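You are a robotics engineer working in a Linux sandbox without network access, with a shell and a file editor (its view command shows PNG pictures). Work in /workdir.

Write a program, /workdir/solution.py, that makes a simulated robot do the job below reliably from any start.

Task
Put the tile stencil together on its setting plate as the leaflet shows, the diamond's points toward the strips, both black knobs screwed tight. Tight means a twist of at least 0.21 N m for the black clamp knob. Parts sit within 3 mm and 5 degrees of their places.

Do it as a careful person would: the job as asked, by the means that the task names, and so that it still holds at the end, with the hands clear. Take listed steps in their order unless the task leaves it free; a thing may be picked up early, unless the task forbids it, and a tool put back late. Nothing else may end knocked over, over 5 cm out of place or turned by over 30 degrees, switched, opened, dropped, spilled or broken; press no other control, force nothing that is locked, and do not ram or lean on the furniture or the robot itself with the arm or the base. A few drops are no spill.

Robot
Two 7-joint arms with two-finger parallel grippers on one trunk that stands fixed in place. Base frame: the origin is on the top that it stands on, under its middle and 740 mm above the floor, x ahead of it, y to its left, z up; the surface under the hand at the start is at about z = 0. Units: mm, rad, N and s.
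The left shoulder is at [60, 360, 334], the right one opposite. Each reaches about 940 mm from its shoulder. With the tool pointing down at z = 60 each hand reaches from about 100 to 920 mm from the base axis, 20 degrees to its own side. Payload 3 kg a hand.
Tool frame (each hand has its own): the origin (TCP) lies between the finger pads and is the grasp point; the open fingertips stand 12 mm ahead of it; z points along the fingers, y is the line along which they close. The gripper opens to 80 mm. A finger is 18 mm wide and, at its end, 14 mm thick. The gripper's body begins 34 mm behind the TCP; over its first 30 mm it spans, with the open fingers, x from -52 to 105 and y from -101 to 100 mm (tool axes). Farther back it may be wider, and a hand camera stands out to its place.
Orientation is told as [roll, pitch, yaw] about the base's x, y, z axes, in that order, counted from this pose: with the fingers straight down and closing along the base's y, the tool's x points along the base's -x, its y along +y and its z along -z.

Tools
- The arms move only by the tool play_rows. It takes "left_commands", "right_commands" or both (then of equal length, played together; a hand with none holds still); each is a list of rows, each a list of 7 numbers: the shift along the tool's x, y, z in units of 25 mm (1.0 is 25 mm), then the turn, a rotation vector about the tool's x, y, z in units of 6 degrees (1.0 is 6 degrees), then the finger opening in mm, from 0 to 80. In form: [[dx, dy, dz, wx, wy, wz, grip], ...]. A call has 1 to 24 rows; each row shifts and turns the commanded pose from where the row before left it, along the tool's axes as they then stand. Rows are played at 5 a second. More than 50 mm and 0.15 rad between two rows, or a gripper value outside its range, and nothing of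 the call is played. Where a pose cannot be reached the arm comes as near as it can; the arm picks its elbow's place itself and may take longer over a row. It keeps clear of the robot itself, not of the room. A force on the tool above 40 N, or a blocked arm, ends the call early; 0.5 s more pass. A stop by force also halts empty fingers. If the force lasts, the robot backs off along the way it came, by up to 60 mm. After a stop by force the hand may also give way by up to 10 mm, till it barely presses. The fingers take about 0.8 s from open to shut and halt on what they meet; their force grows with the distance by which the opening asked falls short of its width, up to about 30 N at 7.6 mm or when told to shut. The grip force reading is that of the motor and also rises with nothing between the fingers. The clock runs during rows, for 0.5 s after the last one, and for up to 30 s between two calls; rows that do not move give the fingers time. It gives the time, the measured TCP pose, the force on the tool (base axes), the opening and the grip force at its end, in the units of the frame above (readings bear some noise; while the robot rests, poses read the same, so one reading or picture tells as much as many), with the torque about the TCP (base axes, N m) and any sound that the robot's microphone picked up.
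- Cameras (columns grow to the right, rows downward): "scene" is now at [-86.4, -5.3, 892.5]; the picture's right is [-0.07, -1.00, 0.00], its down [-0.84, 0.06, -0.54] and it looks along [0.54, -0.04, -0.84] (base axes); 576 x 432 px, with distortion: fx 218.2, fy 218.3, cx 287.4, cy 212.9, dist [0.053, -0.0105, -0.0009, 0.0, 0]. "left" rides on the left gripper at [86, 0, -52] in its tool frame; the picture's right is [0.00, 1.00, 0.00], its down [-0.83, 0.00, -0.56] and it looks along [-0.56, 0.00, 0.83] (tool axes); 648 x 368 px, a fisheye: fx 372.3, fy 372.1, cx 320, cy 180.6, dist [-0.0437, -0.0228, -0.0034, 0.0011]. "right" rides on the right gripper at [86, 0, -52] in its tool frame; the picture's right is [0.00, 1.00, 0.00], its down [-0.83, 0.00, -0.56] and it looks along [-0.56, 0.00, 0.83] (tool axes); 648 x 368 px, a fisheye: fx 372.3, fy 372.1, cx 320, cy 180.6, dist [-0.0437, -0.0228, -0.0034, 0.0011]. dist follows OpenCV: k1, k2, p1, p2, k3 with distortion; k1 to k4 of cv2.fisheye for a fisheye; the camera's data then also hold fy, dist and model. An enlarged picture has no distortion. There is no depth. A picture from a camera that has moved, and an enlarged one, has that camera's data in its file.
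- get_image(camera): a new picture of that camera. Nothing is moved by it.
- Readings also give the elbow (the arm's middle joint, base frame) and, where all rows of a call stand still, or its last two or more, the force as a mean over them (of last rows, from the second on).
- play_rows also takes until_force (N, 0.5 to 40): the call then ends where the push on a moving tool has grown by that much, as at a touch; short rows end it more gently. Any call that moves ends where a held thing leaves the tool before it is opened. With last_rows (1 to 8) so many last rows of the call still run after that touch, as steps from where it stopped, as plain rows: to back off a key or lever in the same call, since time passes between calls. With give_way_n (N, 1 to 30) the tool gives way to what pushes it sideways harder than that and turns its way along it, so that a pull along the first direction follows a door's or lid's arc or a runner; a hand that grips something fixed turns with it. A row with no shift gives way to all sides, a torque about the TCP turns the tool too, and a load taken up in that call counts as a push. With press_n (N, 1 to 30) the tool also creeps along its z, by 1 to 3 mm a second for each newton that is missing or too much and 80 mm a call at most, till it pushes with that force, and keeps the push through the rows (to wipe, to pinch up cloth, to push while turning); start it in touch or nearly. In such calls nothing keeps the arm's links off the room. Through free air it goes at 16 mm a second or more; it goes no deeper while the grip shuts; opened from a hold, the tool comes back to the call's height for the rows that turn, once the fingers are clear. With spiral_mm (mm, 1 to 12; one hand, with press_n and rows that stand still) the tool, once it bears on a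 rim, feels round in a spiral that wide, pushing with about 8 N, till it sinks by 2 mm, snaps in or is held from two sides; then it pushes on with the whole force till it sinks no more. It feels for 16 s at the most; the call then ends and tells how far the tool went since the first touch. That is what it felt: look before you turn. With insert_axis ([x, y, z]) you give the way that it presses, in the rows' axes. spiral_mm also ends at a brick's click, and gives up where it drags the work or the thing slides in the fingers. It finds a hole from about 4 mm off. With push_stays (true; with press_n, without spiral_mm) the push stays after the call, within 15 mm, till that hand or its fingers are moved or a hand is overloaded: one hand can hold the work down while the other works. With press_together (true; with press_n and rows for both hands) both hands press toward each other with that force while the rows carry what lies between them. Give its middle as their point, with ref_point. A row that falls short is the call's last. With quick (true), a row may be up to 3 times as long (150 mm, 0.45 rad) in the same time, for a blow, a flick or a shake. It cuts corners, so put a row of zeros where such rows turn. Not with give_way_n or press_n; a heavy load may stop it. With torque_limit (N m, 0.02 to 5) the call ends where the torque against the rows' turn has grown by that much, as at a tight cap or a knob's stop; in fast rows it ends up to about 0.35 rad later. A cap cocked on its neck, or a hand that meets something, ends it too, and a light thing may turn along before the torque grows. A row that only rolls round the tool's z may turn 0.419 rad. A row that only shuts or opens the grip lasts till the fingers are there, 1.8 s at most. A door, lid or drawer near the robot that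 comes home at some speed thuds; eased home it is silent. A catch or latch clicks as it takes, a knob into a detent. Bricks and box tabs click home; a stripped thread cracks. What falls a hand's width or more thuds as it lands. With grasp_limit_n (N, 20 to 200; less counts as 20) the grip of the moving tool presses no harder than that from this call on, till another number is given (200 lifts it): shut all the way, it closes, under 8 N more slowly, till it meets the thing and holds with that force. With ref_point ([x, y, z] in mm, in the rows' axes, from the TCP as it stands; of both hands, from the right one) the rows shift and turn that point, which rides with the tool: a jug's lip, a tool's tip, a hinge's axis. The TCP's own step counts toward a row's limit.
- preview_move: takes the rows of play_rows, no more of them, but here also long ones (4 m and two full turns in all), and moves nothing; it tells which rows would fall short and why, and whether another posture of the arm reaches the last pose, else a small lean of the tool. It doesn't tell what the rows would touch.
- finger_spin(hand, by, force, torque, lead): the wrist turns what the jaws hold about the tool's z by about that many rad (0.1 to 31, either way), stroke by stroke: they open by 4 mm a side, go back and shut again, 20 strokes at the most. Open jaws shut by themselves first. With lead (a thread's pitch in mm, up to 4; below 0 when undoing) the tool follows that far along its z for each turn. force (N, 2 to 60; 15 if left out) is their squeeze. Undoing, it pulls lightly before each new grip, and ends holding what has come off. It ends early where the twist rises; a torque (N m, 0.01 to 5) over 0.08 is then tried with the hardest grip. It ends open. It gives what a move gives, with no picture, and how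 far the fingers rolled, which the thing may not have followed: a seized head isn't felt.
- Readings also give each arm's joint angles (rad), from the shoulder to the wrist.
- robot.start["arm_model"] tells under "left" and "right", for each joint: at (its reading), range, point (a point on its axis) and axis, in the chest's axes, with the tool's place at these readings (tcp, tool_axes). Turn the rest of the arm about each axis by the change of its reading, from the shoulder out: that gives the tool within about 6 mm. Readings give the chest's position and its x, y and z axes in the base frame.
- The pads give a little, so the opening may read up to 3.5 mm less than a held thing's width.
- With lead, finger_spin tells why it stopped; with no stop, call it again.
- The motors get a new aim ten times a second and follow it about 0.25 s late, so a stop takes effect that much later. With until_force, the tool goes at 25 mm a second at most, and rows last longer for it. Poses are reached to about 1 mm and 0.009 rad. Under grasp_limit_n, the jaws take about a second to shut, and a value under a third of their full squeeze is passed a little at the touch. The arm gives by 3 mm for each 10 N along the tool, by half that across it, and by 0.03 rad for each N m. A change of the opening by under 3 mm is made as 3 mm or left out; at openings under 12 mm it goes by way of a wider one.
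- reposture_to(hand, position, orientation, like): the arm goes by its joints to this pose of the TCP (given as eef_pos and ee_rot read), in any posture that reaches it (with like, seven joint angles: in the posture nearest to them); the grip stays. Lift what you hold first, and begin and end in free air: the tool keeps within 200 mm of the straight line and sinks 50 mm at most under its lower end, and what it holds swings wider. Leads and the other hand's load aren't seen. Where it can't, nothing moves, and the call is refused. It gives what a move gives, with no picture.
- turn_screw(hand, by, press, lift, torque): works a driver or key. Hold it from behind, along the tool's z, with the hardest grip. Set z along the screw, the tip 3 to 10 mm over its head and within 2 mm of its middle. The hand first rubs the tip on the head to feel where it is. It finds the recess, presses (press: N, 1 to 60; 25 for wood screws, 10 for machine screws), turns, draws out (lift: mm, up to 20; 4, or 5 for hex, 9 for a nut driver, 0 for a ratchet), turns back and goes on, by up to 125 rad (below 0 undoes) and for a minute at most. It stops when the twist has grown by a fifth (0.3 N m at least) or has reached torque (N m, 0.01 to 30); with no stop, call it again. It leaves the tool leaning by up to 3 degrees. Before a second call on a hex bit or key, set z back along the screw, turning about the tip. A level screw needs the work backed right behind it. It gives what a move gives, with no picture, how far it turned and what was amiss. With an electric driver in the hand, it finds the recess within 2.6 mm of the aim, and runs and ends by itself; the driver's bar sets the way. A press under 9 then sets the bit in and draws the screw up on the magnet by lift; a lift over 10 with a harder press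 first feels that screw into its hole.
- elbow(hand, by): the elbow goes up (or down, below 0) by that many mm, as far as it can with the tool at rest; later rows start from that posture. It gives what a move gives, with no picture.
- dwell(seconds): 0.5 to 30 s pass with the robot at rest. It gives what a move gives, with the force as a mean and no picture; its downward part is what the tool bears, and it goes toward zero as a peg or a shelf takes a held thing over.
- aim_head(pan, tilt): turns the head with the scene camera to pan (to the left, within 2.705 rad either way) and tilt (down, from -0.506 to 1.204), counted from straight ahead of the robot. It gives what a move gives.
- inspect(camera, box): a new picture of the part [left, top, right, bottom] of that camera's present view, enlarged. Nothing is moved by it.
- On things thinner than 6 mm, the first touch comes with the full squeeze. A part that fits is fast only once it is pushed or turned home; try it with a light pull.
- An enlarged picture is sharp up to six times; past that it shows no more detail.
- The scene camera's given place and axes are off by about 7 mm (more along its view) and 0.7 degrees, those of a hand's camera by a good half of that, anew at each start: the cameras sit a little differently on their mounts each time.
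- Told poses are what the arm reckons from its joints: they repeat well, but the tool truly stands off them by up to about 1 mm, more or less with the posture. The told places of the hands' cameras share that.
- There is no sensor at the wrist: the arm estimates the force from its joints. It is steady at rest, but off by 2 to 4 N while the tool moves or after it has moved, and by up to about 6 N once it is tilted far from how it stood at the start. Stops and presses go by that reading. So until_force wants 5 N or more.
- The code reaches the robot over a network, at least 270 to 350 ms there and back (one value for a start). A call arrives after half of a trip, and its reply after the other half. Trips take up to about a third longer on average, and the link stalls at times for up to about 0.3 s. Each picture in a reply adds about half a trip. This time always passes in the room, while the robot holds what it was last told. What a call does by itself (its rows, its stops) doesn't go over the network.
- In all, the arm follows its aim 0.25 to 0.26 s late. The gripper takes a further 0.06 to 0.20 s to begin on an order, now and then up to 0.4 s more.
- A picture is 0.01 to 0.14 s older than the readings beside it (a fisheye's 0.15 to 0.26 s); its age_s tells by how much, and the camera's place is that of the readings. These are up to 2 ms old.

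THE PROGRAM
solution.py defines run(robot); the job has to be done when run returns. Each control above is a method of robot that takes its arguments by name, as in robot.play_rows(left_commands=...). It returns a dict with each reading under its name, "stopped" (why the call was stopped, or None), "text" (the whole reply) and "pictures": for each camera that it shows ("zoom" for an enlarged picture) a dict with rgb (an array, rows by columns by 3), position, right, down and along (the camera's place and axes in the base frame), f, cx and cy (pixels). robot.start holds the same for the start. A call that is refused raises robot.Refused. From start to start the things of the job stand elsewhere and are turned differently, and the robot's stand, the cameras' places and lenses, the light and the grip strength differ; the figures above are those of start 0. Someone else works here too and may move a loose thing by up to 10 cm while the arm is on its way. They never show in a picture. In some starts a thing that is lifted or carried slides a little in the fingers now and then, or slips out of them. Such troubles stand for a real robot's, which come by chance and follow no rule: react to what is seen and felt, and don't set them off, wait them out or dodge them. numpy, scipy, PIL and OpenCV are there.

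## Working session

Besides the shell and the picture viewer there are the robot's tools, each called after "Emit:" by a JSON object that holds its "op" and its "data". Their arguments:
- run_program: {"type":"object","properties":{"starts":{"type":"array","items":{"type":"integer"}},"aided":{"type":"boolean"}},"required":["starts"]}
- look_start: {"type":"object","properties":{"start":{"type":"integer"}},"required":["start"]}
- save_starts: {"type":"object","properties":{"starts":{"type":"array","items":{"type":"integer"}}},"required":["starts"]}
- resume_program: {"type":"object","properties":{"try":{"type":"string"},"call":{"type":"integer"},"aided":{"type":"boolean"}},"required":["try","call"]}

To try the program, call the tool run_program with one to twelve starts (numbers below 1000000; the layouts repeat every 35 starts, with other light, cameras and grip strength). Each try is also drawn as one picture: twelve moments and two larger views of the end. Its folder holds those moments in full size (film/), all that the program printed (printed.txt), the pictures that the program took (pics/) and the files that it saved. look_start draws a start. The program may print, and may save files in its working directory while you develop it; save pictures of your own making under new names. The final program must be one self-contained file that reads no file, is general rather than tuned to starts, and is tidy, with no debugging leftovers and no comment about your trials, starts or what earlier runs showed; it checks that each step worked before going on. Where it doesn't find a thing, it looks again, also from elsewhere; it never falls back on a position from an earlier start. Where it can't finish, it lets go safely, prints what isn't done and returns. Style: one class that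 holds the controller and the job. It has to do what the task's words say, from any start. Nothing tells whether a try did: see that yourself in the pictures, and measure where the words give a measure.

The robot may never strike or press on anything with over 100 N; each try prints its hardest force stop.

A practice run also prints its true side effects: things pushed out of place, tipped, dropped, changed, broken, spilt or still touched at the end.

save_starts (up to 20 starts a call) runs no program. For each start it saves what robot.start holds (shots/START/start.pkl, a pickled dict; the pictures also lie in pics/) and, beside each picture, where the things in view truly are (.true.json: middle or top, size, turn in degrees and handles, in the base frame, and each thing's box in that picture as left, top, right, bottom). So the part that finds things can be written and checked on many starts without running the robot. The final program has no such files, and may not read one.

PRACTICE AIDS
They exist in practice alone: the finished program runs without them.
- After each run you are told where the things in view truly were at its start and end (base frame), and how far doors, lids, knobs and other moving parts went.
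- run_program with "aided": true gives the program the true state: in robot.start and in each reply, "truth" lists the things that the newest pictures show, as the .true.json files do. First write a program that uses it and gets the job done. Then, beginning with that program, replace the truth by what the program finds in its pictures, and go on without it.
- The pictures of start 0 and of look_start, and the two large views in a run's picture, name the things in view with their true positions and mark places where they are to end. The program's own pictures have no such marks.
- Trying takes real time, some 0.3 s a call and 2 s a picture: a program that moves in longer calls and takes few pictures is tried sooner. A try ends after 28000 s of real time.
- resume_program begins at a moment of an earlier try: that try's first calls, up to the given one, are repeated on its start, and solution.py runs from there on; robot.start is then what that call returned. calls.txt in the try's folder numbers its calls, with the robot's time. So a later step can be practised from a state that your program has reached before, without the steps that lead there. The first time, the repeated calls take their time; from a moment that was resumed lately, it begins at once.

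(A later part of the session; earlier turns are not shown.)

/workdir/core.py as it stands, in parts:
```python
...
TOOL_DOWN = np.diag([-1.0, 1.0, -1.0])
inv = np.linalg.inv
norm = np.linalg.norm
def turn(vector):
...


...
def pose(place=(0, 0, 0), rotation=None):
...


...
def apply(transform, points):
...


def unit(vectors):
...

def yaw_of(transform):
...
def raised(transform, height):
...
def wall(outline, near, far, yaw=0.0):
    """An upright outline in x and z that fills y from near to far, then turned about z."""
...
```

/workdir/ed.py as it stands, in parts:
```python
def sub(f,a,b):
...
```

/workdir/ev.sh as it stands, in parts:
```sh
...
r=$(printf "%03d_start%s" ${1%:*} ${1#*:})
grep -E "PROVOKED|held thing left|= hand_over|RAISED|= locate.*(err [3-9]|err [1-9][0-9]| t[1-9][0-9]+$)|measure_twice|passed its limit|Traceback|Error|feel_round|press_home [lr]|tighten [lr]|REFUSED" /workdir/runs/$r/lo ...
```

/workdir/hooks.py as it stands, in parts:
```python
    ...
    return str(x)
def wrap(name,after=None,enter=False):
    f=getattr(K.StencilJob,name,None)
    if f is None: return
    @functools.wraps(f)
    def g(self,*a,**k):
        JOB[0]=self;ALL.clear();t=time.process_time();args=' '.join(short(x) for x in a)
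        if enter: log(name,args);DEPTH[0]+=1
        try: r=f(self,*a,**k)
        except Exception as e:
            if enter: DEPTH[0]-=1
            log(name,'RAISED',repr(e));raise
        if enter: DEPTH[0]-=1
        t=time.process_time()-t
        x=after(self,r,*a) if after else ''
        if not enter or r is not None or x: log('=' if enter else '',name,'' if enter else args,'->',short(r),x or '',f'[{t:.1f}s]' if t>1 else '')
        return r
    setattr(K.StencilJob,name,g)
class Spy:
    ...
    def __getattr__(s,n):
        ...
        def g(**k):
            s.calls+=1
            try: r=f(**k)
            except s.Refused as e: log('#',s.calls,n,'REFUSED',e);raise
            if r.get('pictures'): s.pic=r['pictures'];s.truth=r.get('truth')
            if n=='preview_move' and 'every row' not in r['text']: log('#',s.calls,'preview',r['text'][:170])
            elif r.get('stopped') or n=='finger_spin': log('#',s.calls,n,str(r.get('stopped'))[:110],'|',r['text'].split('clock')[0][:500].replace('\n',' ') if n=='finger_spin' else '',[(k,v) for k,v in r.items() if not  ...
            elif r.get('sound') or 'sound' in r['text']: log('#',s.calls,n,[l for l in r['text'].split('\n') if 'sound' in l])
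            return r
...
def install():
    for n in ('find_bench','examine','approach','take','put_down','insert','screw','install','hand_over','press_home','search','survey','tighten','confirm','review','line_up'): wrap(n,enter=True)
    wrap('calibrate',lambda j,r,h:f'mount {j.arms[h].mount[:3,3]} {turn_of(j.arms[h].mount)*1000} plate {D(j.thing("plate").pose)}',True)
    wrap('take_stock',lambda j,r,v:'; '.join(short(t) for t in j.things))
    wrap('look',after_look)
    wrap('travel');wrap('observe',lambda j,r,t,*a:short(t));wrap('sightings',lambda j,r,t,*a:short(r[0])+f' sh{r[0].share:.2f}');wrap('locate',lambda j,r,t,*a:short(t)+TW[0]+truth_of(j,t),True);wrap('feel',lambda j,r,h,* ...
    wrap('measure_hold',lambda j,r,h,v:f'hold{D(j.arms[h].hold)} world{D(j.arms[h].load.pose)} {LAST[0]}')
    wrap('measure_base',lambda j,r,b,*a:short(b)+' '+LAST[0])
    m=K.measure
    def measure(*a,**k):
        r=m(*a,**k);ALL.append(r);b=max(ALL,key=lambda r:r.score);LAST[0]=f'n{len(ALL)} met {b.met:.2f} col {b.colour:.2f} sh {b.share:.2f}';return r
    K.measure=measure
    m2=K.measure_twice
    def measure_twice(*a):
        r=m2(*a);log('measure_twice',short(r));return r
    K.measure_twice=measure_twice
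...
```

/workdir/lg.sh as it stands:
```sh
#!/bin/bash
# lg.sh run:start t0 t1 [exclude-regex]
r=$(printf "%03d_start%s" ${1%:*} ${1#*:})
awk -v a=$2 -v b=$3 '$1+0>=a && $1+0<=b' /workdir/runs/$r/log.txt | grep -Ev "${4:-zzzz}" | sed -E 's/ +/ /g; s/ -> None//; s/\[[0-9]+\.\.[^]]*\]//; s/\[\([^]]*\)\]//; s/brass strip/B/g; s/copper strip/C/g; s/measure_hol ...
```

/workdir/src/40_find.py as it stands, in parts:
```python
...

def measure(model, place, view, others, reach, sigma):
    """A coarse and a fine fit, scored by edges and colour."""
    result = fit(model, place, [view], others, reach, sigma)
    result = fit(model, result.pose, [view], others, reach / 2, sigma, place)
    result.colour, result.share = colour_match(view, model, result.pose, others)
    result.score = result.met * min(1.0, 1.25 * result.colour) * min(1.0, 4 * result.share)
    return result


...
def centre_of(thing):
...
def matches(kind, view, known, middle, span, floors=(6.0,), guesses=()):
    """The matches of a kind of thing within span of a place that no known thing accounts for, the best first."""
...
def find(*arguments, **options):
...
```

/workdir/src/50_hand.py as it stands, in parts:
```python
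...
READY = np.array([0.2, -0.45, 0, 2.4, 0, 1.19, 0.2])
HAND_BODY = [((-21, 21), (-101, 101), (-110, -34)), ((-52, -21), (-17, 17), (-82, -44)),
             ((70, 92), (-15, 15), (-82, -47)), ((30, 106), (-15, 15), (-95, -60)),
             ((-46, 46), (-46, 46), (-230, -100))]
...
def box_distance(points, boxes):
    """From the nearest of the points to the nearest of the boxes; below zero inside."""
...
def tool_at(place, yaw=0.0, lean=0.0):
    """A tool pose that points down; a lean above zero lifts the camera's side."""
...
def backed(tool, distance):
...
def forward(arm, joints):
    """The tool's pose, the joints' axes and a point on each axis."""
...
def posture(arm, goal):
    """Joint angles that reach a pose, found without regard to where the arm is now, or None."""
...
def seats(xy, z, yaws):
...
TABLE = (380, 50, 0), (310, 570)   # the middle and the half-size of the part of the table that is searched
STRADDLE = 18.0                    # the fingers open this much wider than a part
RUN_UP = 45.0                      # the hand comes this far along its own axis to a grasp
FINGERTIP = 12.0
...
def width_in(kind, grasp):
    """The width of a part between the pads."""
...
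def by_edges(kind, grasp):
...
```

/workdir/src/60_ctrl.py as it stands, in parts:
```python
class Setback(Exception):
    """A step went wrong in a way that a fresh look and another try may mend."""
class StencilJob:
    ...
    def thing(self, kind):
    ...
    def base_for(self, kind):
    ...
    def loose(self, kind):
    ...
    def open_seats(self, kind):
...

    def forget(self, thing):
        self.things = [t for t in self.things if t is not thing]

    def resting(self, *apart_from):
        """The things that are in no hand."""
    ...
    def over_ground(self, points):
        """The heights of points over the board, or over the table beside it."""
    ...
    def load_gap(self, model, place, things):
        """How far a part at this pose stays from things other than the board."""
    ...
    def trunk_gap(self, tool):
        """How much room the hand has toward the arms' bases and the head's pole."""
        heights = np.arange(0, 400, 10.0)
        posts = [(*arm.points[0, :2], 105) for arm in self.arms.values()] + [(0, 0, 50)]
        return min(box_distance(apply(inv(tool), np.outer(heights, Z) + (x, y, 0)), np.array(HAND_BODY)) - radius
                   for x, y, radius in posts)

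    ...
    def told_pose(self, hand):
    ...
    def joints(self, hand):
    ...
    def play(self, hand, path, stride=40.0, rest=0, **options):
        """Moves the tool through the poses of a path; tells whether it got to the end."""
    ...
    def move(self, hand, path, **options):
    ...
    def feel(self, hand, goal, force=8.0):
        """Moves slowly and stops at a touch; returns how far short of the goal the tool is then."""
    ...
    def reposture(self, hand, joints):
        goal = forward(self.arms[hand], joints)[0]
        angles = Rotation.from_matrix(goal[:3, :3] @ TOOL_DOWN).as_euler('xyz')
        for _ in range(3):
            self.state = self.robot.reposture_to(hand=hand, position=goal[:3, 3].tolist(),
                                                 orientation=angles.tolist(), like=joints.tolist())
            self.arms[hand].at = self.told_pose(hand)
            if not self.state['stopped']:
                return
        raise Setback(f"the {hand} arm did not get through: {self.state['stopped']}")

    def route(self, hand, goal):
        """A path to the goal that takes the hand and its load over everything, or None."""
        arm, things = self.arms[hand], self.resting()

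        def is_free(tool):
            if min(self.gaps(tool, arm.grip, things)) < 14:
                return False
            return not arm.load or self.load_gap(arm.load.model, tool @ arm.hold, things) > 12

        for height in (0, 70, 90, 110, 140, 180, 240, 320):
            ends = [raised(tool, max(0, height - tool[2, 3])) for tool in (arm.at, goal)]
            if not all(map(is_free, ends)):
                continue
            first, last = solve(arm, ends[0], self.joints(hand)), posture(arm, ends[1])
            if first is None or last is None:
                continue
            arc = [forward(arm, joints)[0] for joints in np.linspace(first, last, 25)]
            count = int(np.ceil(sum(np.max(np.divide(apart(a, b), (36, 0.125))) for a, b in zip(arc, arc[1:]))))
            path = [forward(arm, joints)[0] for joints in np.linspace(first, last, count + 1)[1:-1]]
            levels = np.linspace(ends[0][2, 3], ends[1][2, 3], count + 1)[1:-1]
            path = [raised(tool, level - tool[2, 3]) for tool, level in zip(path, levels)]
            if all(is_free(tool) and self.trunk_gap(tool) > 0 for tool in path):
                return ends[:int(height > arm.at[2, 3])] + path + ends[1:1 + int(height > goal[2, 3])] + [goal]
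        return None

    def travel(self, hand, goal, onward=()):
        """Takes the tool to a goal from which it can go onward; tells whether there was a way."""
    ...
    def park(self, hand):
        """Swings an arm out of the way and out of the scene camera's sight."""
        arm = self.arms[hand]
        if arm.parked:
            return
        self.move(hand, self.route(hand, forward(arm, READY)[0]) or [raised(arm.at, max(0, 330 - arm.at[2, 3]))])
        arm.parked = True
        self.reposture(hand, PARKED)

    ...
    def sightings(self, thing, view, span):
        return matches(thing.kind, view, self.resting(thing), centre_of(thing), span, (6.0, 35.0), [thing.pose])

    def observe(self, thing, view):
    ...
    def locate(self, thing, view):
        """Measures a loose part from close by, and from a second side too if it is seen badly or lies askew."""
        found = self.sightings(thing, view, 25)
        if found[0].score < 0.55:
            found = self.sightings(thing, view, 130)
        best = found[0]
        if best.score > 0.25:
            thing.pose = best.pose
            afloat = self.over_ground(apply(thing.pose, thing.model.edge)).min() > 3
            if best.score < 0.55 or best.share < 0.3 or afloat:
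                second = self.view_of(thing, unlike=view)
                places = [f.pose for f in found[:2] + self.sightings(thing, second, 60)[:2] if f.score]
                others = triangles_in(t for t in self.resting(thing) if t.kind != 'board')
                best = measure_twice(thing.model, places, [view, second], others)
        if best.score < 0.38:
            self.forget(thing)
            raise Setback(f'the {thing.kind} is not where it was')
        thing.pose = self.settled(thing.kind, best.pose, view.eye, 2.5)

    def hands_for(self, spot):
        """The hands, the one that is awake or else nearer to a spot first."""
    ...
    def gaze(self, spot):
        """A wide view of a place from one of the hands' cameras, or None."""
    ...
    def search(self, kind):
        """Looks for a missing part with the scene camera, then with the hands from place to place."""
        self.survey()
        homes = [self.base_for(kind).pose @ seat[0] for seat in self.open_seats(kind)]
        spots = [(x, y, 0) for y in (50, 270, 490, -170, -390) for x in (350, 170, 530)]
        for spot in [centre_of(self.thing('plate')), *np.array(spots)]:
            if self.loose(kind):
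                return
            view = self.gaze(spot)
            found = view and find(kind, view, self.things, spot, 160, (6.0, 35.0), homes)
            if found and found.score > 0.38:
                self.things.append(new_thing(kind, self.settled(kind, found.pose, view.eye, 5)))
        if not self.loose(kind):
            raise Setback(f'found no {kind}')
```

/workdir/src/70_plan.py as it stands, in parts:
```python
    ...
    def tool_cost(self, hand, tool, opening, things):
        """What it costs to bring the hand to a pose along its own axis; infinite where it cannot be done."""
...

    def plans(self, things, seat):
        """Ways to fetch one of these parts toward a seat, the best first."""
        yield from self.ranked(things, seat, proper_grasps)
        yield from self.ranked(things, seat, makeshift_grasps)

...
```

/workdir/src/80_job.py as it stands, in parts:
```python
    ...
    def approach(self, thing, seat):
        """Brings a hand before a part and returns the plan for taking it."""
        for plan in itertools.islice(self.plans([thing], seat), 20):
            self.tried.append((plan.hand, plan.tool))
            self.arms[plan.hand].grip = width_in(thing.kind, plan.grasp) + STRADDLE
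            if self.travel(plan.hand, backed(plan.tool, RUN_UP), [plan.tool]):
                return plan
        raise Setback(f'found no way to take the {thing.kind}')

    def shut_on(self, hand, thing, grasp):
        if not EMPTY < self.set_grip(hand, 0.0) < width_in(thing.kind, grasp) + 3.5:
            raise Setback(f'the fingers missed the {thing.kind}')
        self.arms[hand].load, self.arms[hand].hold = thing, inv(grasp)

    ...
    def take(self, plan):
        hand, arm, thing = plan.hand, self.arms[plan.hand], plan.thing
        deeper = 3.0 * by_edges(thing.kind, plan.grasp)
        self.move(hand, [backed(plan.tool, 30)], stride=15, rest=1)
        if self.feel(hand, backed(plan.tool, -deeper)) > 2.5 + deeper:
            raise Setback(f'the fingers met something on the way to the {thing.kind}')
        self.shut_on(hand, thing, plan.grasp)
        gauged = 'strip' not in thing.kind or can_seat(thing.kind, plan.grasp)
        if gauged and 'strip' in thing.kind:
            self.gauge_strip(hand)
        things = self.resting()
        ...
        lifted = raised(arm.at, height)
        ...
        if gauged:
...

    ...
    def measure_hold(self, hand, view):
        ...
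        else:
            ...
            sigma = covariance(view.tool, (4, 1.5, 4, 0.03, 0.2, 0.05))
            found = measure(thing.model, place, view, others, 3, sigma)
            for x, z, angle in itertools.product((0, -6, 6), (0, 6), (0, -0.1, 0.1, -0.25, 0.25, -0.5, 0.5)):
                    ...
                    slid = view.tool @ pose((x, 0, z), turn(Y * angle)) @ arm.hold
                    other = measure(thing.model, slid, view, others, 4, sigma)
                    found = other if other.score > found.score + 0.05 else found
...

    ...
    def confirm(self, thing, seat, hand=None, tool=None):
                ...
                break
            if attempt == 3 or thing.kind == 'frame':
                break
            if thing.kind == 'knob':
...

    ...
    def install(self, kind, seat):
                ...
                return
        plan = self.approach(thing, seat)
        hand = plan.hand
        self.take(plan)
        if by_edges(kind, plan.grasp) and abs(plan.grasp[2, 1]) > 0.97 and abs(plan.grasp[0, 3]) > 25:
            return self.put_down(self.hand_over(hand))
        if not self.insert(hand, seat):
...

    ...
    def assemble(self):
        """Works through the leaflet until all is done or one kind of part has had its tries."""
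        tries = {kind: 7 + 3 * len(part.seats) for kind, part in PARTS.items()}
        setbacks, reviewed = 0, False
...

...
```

```bash
cd /workdir; cat ed.py; cat > e1.py <<'E'
from ed import sub
# held parts may be mostly hidden
sub('40_find.py','''def measure(model, place, view, others, reach, sigma):
    """A coarse and a fine fit, scored by edges and colour."""''','''def measure(model, place, view, others, reach, sigma, enough=0.25):
    """A coarse and a fine fit, scored by edges and colour, and by whether enough of the model is in sight."""''')
sub('40_find.py','min(1.0, 4 * result.share)','min(1.0, result.share / enough)')
sub('80_job.py','found = measure(thing.model, place, view, others, 3, sigma)','found = measure(thing.model, place, view, others, 3, sigma, 0.1)')
sub('80_job.py','other = measure(thing.model, slid, view, others, 4, sigma)','other = measure(thing.model, slid, view, others, 4, sigma, 0.1)')
# the room behind the bench
sub('50_hand.py','''STRADDLE = 18.0 ''','''WRIST_AHEAD = 670.0                # the wrist stays this side of the wall behind the table
STRADDLE = 18.0 ''')
sub('60_ctrl.py','''        """How much room the hand has toward the arms' bases and the head's pole."""''','''        """How much room the hand has toward the arms' bases, the head's pole and the wall."""''')
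sub('60_ctrl.py','''        return min(box_distance(apply(inv(tool), np.outer(heights, Z) + (x, y, 0)), np.array(HAND_BODY)) - radius
                   for x, y, radius in posts)''','''        gaps = [box_distance(apply(inv(tool), np.outer(heights, Z) + (x, y, 0)), np.array(HAND_BODY)) - radius
                for x, y, radius in posts]
        return min(WRIST_AHEAD - backed(tool, 300)[0, 3], *gaps)''')
sub('60_ctrl.py','''        goal = forward(self.arms[hand], joints)[0]
        angles = Rotation.from_matrix(goal[:3, :3] @ TOOL_DOWN).as_euler('xyz')
        for _ in range(3):
            self.state = self.robot.reposture_to(hand=hand, position=goal[:3, 3].tolist(),
                                                 orientation=angles.tolist(), like=joints.tolist())
            self.arms[hand].at = self.told_pose(hand)
            if not self.state['stopped']:
                return
        raise Setback(f"the {hand} arm did not get through: {self.state['stopped']}")''','''        """Turns all joints evenly, in steps so short that the arm takes no way of its own."""
        steps = int(np.abs(joints - self.joints(hand)).max() / 1.1 + 0.8)
        for step in np.linspace(self.joints(hand), joints, steps + 1)[1:]:
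            goal = forward(self.arms[hand], step)[0]
            angles = Rotation.from_matrix(goal[:3, :3] @ TOOL_DOWN).as_euler('xyz')
            self.state = self.robot.reposture_to(hand=hand, position=goal[:3, 3].tolist(),
                                                 orientation=angles.tolist(), like=step.tolist())
            self.arms[hand].at = self.told_pose(hand)
            if self.state['stopped']:
                raise Setback(f"the {hand} arm did not get through: {self.state['stopped']}")''')
sub('60_ctrl.py','''        if arm.parked:
            return
        self.move(hand, self.route(hand, forward(arm, READY)[0]) or [raised(arm.at, max(0, 330 - arm.at[2, 3]))])
        arm.parked = True
''','''        if not arm.parked:
            self.move(hand, self.route(hand, forward(arm, READY)[0]) or [raised(arm.at, max(0, 330 - arm.at[2, 3]))])
        arm.parked = True
''')
sub('60_ctrl.py','''        for height in (0, 70, 90, 110, 140, 180, 240, 320):
            ends = [raised(tool, max(0, height - tool[2, 3])) for tool in (arm.at, goal)]
''','''        def lifted(tool, rise):
            """Near its base the arm can only lift the tool by taking it outward too."""
            outward = unit((tool[:3, 3] - arm.points[0]) * (1, 1, 0))
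            tools = [pose(rise * (Z + share * outward)) @ tool for share in (0, 0.5, 1)]
            return next((tool for tool in tools if posture(arm, tool) is not None), tools[0])

        for height in (0, 70, 90, 110, 140, 180, 240, 320):
            ends = [lifted(tool, max(0, height - tool[2, 3])) for tool in (arm.at, goal)]
''')
# second view for poses that do not rest on the ground; seats as guesses
sub('60_ctrl.py','''            afloat = self.over_ground(apply(thing.pose, thing.model.edge)).min() > 3
            if best.score < 0.55 or best.share < 0.3 or afloat:''','''            grounded = abs(self.over_ground(apply(thing.pose, thing.model.edge)).min()) < 3
            if best.score < 0.55 or best.share < 0.3 or not grounded:''')
sub('60_ctrl.py','''        return matches(thing.kind, view, self.resting(thing), centre_of(thing), span, (6.0, 35.0), [thing.pose])
''','''        homes = [home for home in self.homes(thing.kind) if norm(home[:2, 3] - thing.pose[:2, 3]) < span]
        return matches(thing.kind, view, self.resting(thing), centre_of(thing), span, (6.0, 35.0), [thing.pose, *homes])
''')
sub('60_ctrl.py','''    def forget(self, thing):''','''    def homes(self, kind):
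        """The poses of a kind of part in its open seats."""
        base = self.base_for(kind)
        return [base.pose @ seat[0] for seat in self.open_seats(kind) if base]

    def is_missing(self, kind):
        return len(self.loose(kind)) < len(self.open_seats(kind))

    def forget(self, thing):''')
sub('60_ctrl.py','''        homes = [self.base_for(kind).pose @ seat[0] for seat in self.open_seats(kind)]
''','')
sub('60_ctrl.py','''            if self.loose(kind):
                return
            view = self.gaze(spot)
            found = view and find(kind, view, self.things, spot, 160, (6.0, 35.0), homes)''','''            if not self.is_missing(kind):
                return
            view = self.gaze(spot)
            found = view and find(kind, view, self.things, spot, 160, (6.0, 35.0), self.homes(kind))''')
sub('80_job.py','''        if not self.loose(kind):
            self.search(kind)''','''        if self.is_missing(kind):
            self.search(kind)''')
# approach, drag
sub('80_job.py','''        """Brings a hand before a part and returns the plan for taking it."""
        for plan in itertools.islice(self.plans([thing], seat), 20):
            self.tried.append((plan.hand, plan.tool))
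            self.arms[plan.hand].grip = width_in(thing.kind, plan.grasp) + STRADDLE
            if self.travel(plan.hand, backed(plan.tool, RUN_UP), [plan.tool]):
                return plan
        raise Setback(f'found no way to take the {thing.kind}')
''','''        """Brings a hand before a part and returns the plan for taking it, or None."""
        for count, plan in zip(range(24), self.plans([thing], seat)):
            if count % 8 == 5:
                self.park(plan.hand)   # it comes back in its usual posture
            self.tried.append((plan.hand, plan.tool))
            self.arms[plan.hand].grip = width_in(thing.kind, plan.grasp) + STRADDLE
            if self.travel(plan.hand, backed(plan.tool, RUN_UP), [plan.tool]):
                return plan
        return None

    def drag_clear(self, thing, seat):
        """Slides a part that the fingers cannot get round, with their tips on its top, to where they can."""
        points, centre = apply(thing.pose, thing.model.skin), centre_of(thing)
        top = np.r_[centre[:2], points[norm(points - centre, axis=1) < 25, 2].max()]
        for shift in self.slides(thing, seat):
            for hand, quarter, lean in itertools.product(self.hands_for(top), (1, 3, 0, 2), (0, -0.4, 0.4)):
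                tool = backed(tool_at(top, yaw_of(thing.pose) + quarter * np.pi / 2, lean), FINGERTIP)
                cost = sum(self.tool_cost(hand, raised(t, 3), 0, self.resting(thing)) for t in (tool, shift @ tool))
                self.arms[hand].grip = 0.0
                if cost < np.inf and self.travel(hand, raised(tool, 25), [tool, shift @ tool]):
                    self.feel(hand, raised(tool, -8), 6.0)
                    self.play(hand, [shift @ self.arms[hand].at], stride=5, press_n=8)
                    self.arms[hand].at, thing.pose = self.told_pose(hand), shift @ thing.pose
                    return self.move(hand, [raised(self.arms[hand].at, 45)], stride=12)
        raise Setback(f'found no way to take the {thing.kind}')
''')
sub('70_plan.py','''    def plans(self, things, seat):''','''    def slides(self, thing, seat):
        """Level shifts that take a part, clear of the others, to where it can be picked up; lengthwise ones first."""
        things, start = [t for t in self.resting(thing) if t.kind != 'holder'], thing.pose
        room = min(2.0, self.load_gap(thing.model, start, things) - 1)
        for eighth, distance in itertools.product((0, 4, 2, 6, 1, 3, 5, 7), (45, 70)):
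            shift = turn(Z * (yaw_of(start) + eighth * np.pi / 4)) @ X * distance
            places = [pose(shift * share) @ start for share in np.linspace(0, 1, 12)]
            level = np.ptp([self.over_ground(apply(place, thing.model.centre)) for place in places]) < 1
            if level and all(self.load_gap(thing.model, place, things) > room for place in places):
                thing.pose = places[-1]
                takable = any(self.plans([thing], seat))
                thing.pose = start
                if takable:
                    yield pose(shift)

    def plans(self, things, seat):''')
sub('80_job.py','''        plan = self.approach(thing, seat)
        hand = plan.hand
''','''        plan = self.approach(thing, seat)
        if plan is None:
            return self.drag_clear(thing, seat)
        hand = plan.hand
''')
sub('80_job.py','''        deeper = 3.0 * by_edges(thing.kind, plan.grasp)
        self.move(hand, [backed(plan.tool, 30)], stride=15, rest=1)
        if self.feel(hand, backed(plan.tool, -deeper)) > 2.5 + deeper:
            raise Setback(f'the fingers met something on the way to the {thing.kind}')
        self.shut_on(hand, thing, plan.grasp)
''','''        self.move(hand, [backed(plan.tool, 30)], stride=15, rest=1)
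        if self.feel(hand, plan.tool) > 3:
            raise Setback(f'the fingers met something on the way to the {thing.kind}')
        if by_edges(thing.kind, plan.grasp):
            self.skim(hand)
        self.shut_on(hand, thing, inv(thing.pose) @ arm.at)
''')
sub('80_job.py','''    def shut_on(self''','''    def skim(self, hand):
        """Brings the fingertips, which are nearly down, to just over the ground."""
        arm = self.arms[hand]
        if self.play(hand, [raised(arm.at, -7)], stride=1.5, until_force=6.0):
            return
        self.move(hand, [raised(arm.at, 0.5)], rest=2)

    def shut_on(self''')
sub('80_job.py','''            if attempt == 3 or thing.kind == 'frame':
                break''','''            if attempt == 3 or thing.kind == 'frame' or (attempt and not pressed and thing.kind != 'knob'):
                break''')
sub('80_job.py','7 + 3 * len(part.seats)','12 + 4 * len(part.seats)')
E
python3 e1.py && ./build.sh && sed -i "s/'review','line_up')/'review','line_up','drag_clear','skim')/; s/str(r.get('stopped'))\[:110\]/str(r.get('stopped'))[:200]/" hooks.py && python3 -c "import core" && sed -n '96,104p' runs/017_start46/calls.txt; cat stub.py
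```

```text
def sub(f,a,b):
    f='/workdir/src/'+f if '/' not in f else f
    s=open(f).read();assert s.count(a)==1,(f,a,s.count(a));open(f,'w').write(s.replace(a,b))
96 219.5 s get_image
97 221.7 s play_rows
98 223.2 s play_rows
99 225.3 s play_rows
100 225.7 s preview_move
101 229.8 s play_rows
102 230.3 s get_image
103 232.7 s preview_move
104 236.7 s play_rows
import sys
sys.path.insert(0,'/workdir')
from hooks import run
```

```bash
cd /workdir; echo '{"stop":"copper strip"}' > prov.json; cat runs/017_start46/printed.txt | tail -3; ls -d runs/* | tail -2
```

```text
Not done: 1 x diamond
Not done: 1 x handle
Not done: 2 x knob
runs/017_start49
runs/017_start50
```

Emit:
{"op": "resume_program", "data": {"try": "017_start46", "call": 99, "aided": true}}

```text
start 46: the program ran to its end; ended at 636 s after 187 calls; force stops 0; side effects: none; picture: runs/018_start46/film.png
truly, at the start (base frame, mm): setting plate middle [353.0, 150.0, 19.0], turned -90.0 degrees; stencil frame middle [467.0, -199.0, 31.0], turned -111.0 degrees; brass strip middle [248.0, 415.0, 23.0], turned -90.0 degrees; copper strip middle [303.0, 415.0, 23.0], turned -90.0 degrees; brass strip middle [413.0, 415.0, 23.0], turned -90.0 degrees; copper strip middle [358.0, 415.0, 23.0], turned -90.0 degrees; brass ring middle [303.0, -20.0, 23.0], turned -90.0 degrees; brass ring middle [305.0, -119.0, 23.0], turned 82.0 degrees; brass ring middle [166.0, 4.0, 17.0], turned 83.0 degrees; brass ring middle [230.0, -116.0, 23.0], turned -52.0 degrees; copper diamond middle [177.0, -205.0, 19.0], turned -154.0 degrees; stencil handle middle [478.0, 415.0, 37.0], turned -90.0 degrees; black clamp knob middle [266.0, -254.0, 22.0], turned -83.0 degrees; black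 clamp knob middle [156.0, -260.0, 10.0], turned 176.0 degrees; stencil leaflet middle [639.0, 164.0, 133.0], turned -92.0 degrees; stencil ware board middle [353.0, 150.0, 10.0], turned -90.0 degrees
truly, at the end (base frame, mm): setting plate middle [353.0, 150.0, 19.0], turned -90.0 degrees; stencil frame middle [353.0, 150.0, 37.0], turned -90.0 degrees; brass strip middle [377.0, 151.0, 29.0], turned 90.0 degrees; copper strip middle [303.0, 415.0, 23.0], turned -90.0 degrees; brass strip middle [330.0, 150.0, 29.0], turned 90.0 degrees; copper strip middle [358.0, 415.0, 23.0], turned -90.0 degrees; brass ring middle [303.0, -20.0, 23.0], turned -90.0 degrees; brass ring middle [305.0, -119.0, 23.0], turned 82.0 degrees; brass ring middle [166.0, 4.0, 17.0], turned 83.0 degrees; brass ring middle [230.0, -116.0, 23.0], turned -52.0 degrees; copper diamond middle [177.0, -205.0, 19.0], turned -154.0 degrees; stencil handle middle [478.0, 415.0, 37.0], turned -90.0 degrees; black clamp knob middle [266.0, -254.0, 22.0], turned -83.0 degrees; black clamp knob middle [156.0, -260.0, 10.0], turned 176.0 degrees
Not done: 2 x copper strip
Not done: 4 x ring
Not done: 1 x diamond
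Not done: 1 x handle
Not done: 2 x knob
```

```bash
cd /workdir; W=260 ./lg.sh 18:46 400 640 "sightings|observe|install|travel| mb |look|mh |= examine" | cut -c1-250 | head -70; awk '$4=="reposture_to"{printf "%.1f ", $2-p} {p=$2}' runs/018_start46/calls.txt
```

```text
 415.7 locate frame(356.5,150.9,12.9 y-89.4 t0.6) view20
 415.7 reposture left [-2.3 -0.2 0. 1. 0. 1.8 0. ] 
 421.4 measure_twice score 0.68 (353.3,150.0,18.3 y-89.6 t0.2)
 421.4 = locate frame(353.3,150.0,18.3 y-89.6 t0.2) TRUE err 0.4 y-90 t0 [5.8s]
 421.4 confirm frame(353.3,150.0,18.3 y-89.6 t0.2) 
 421.4 reposture left [-2.3 -0.2 0. 1. 0. 1.8 0. ] 
 431.2 mb view22 -> True plate(352.8,149.8,12.0 y0.3 t0.1) n1 met 0.78 col 0.94 sh 0.68 
 431.2 measure_in_seat frame(353.3,150.0,18.3 y-89.6 t0.2)  view22 -> there True h1.0 tw0.0 scores 0.78 0.66 0.66 0.66 0.65 0.66 0.35 0.30 0.33 0.23 0.14 0.26 sh0.94 
 431.2 = confirm -> True 
 431.2 examine B 
 444.6 reposture right [-2.3 -0.2 0. 1. 0. 1.8 0. ] 
 450.6 reposture left [ 0.2 -0.45 0. 2.4 0. 1.19 0.2 ] 
 455.1 locate B(246.5,413.9,12.4 y-89.5 t0.4) view23
 455.1 = locate B(248.1,414.0,12.0 y-89.8 t0.1) TRUE err 1.0 y-90 t0 
 455.1 approach B(248.1,414.0,12.0 y-89.8 t0.1) 
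 455.1 reposture right [-2.3 -0.2 0. 1. 0. 1.8 0. ] 
 459.0 = approach -> plan[left B(248.1,414.0,12.0 y-89.8 t0.1) tool(248.1,415.4,34.4 y-89.8 t142.4) grasp(-1.4,0.0,22.4 y-0.0 t142.5)] 
 459.0 take plan[left B(248.1,414.0,12.0 y-89.8 t0.1) tool(248.1,415.4,34.4 y-89.8 t142.4) grasp(-1.4,0.0,22.4 y-0.0 t142.5)]
 462.8 feel left (248.1,415.4,34.4 y-89.8 t142.4) -> 1.99 at(248.1,415.4,34.4 y-89.8 t142.4) F[-1.0, 2.6, 3.4] 
 464.7 set_grip left 0.00 -> 2.50 
 464.7 gauge_strip left hold(-12.4,0.1,18.6 y-0.2 t142.4) n1 met 0.77 col 0.99 sh 0.60 
 467.8 mh view25 hold(-12.4,0.1,18.5 y-0.3 t142.4) world(247.6,435.6,54.3 y-89.7 t0.2) n1 met 0.76 col 0.98 sh 0.60 
 467.8 insert left 
 467.8 reposture right [-2.3 -0.2 0. 1. 0. 1.8 0. ] 
 477.2 line_up left (0.0,24.0,0.0 y180.0 t0.0)
 477.2 mh view26 hold(-12.4,0.1,18.5 y-0.3 t142.4) world(377.6,150.6,60.4 y90.6 t0.2) n1 met 0.68 col 0.91 sh 0.60 
 477.2 mb view26 -> True frame(353.5,149.2,18.8 y-89.7 t0.2) n1 met 0.68 col 0.88 sh 0.56 
 479.8 mh view27 hold(-12.4,0.1,18.6 y-0.3 t142.4) world(377.5,149.3,43.4 y90.1 t0.3) n1 met 0.64 col 0.90 sh 0.60 
 479.8 mb view27 -> True frame(353.6,149.2,18.7 y-89.7 t0.2) n1 met 0.68 col 0.88 sh 0.55 
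 479.8 = line_up -> True 
 482.7 feel left (377.4,147.9,41.1 y90.2 t142.5) -> 2.27 at(377.4,147.9,41.1 y90.2 t142.5) F[1.7, 1.2, 1.8] 
 482.7 = insert -> True 
 484.4 set_grip left 15.50 -> 15.50 
 486.3 confirm B(377.6,149.3,18.8 y90.3 t0.1)  left (377.4,147.9,41.1 y90.2 t142.5)
 486.3 reposture right [-2.3 -0.2 0. 1. 0. 1.8 0. ] 
 488.6 mb view28 -> True frame(353.6,149.6,18.8 y-89.7 t0.2) n1 met 0.64 col 0.80 sh 0.89 
 488.6 measure_in_seat B(377.6,149.3,18.8 y90.3 t0.1)  view28 -> there True h0.6 tw0.0 scores 0.64 0.70 0.70 0.70 0.70 0.70 0.70 0.69 0.69 0.21 0.16 0.14 sh0.98 
 488.6 = confirm -> True 
 488.6 examine B 
 488.6 reposture right [-2.3 -0.2 0. 1. 0. 1.8 0. ] 
 498.7 locate B(403.4,415.8,14.9 y-89.1 t88.2) view29
 498.7 = locate B(404.6,415.7,13.8 y-90.0 t90.6) TRUE err 1.4 y-90 t90 
 498.7 approach B(404.6,415.7,13.8 y-90.0 t90.6) 
 498.7 drag_clear B(404.6,415.7,13.8 y-90.0 t90.6) 
 498.7 reposture right [-2.3 -0.2 0. 1. 0. 1.8 0. ] 
 511.3 # 126 play_rows stopped in row 9 (left hand): the force on the tool changed by as much as was asked; the commanded pose now lies on the row's line, as far along as the tool got | 
 514.0 feel left (393.6,415.7,19.3 y-180.0 t180.0) 6.00 -> 8.33 at(393.5,416.4,27.6 y-179.9 t179.7) F[0.2, -1.1, 2.2] 
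 518.4 examine B 
 518.4 reposture right [-2.3 -0.2 0. 1. 0. 1.8 0. ] 
 524.1 locate B(404.7,370.7,13.8 y-90.0 t90.6) view30
 524.1 = locate B(404.9,374.4,13.7 y-90.3 t89.9) TRUE err 1.6 y-90 t90 
 524.1 approach B(404.9,374.4,13.7 y-90.3 t89.9) 
 524.1 reposture right [-2.3 -0.2 0. 1. 0. 1.8 0. ] 
 529.4 = approach -> plan[left B(404.9,374.4,13.7 y-90.3 t89.9) tool(393.6,319.4,25.6 y-90.3 t180.0) grasp(55.0,11.7,11.0 y-0.2 t90.1)] [1.3s]
 529.4 take plan[left B(404.9,374.4,13.7 y-90.3 t89.9) tool(393.6,319.4,25.6 y-90.3 t180.0) grasp(55.0,11.7,11.0 y-0.2 t90.1)]
 533.2 feel left (393.6,319.4,25.6 y-90.3 t180.0) -> 1.18 at(393.6,319.4,25.6 y-90.3 t180.0) F[0.3, 0.4, 1.2] 
 533.2 skim left
 533.2 # 136 play_rows stopped in row 3 (left hand): the force on the tool changed by as much as was asked; the commanded pose now lies on the row's line, as far along as the tool got | 
 538.1 set_grip left 0.00 -> 21.10 
 540.6 hand_over left
 540.6 reposture right [-2.3 -0.2 0. 1. 0. 1.8 0. ] 
 555.2 reposture right [ 0.2 -0.45 0. 2.4 0. 1.19 0.2 ] 
 562.8 feel right (385.8,-56.9,245.6 y-100.0 t135.0) -> 1.37 at(385.8,-56.9,245.6 y-100.0 t135.0) F[0.9, 0.9, 3.1] 
 564.6 set_grip right 0.00 -> 2.50 
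 566.3 set_grip left 47.00 -> 47.10 
 568.2 = hand_over -> right 
 568.2 put_down right
 580.5 reposture left [-2.3 -0.2 0. 1. 0. 1.8 0. ] 
 583.8 # 157 play_rows stopped in row 8 (right hand): the force on the tool changed by as much as was asked; the commanded pose now lies on the row's line, as far along as the tool got | 
 586.4 feel right (414.9,-115.4,29.0 y-89.7 t180.0) 6.00 -> 7.30 at(416.0,-114.9,36.2 y-89.8 t179.7) F[-1.5, -0.4, 1.1] 
5.4 5.2 7.1 5.2 4.9 5.9 5.2 3.1 2.9 2.3 2.9 4.9 3.0 2.9 3.4 3.9 3.0 2.7 2.7 2.6 3.0 3.0 3.1 3.0 2.8 2.6 2.6 2.7 2.7 2.4 
```

```bash
cd /workdir; echo '{"frame":0.3,"brass strip":0.4,"copper strip":0.4,"ring":0.2,"diamond":0.3,"handle":0.35,"knob":0.3,"rows":[3,22]}' > prov.json; python3 - <<'E'
s=open('hooks.py').read()
s=s.replace("wrap('reposture');","wrap('reposture',quiet=True);")
s=s.replace("def wrap(name,after=None,enter=False):","def wrap(name,after=None,enter=False,quiet=False):")
s=s.replace("        if not enter or r is not None or x:","        if quiet: return r\n        if not enter or r is not None or x:")
s=s.replace("[:200],'|'","[:110],'|'")
open('hooks.py','w').write(s)
E
sed -i 's/hand_over|RAISED/hand_over|drag_clear [a-z]* ?[a-z]*\\(|search [a-z]|RAISED/' ev.sh; cat ev.sh | head -4 | cut -c1-200
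```

```text
#!/bin/bash
# ev.sh run:start  = events only
r=$(printf "%03d_start%s" ${1%:*} ${1#*:})
grep -E "PROVOKED|held thing left|= hand_over|drag_clear [a-z]* ?[a-z]*\(|search [a-z]|RAISED|= locate.*(err [3-9]|err [1-9][0-9]| t[1-9][0-9]+$)|measure_twice|passed its limit|Traceback|Error|feel_ro
```

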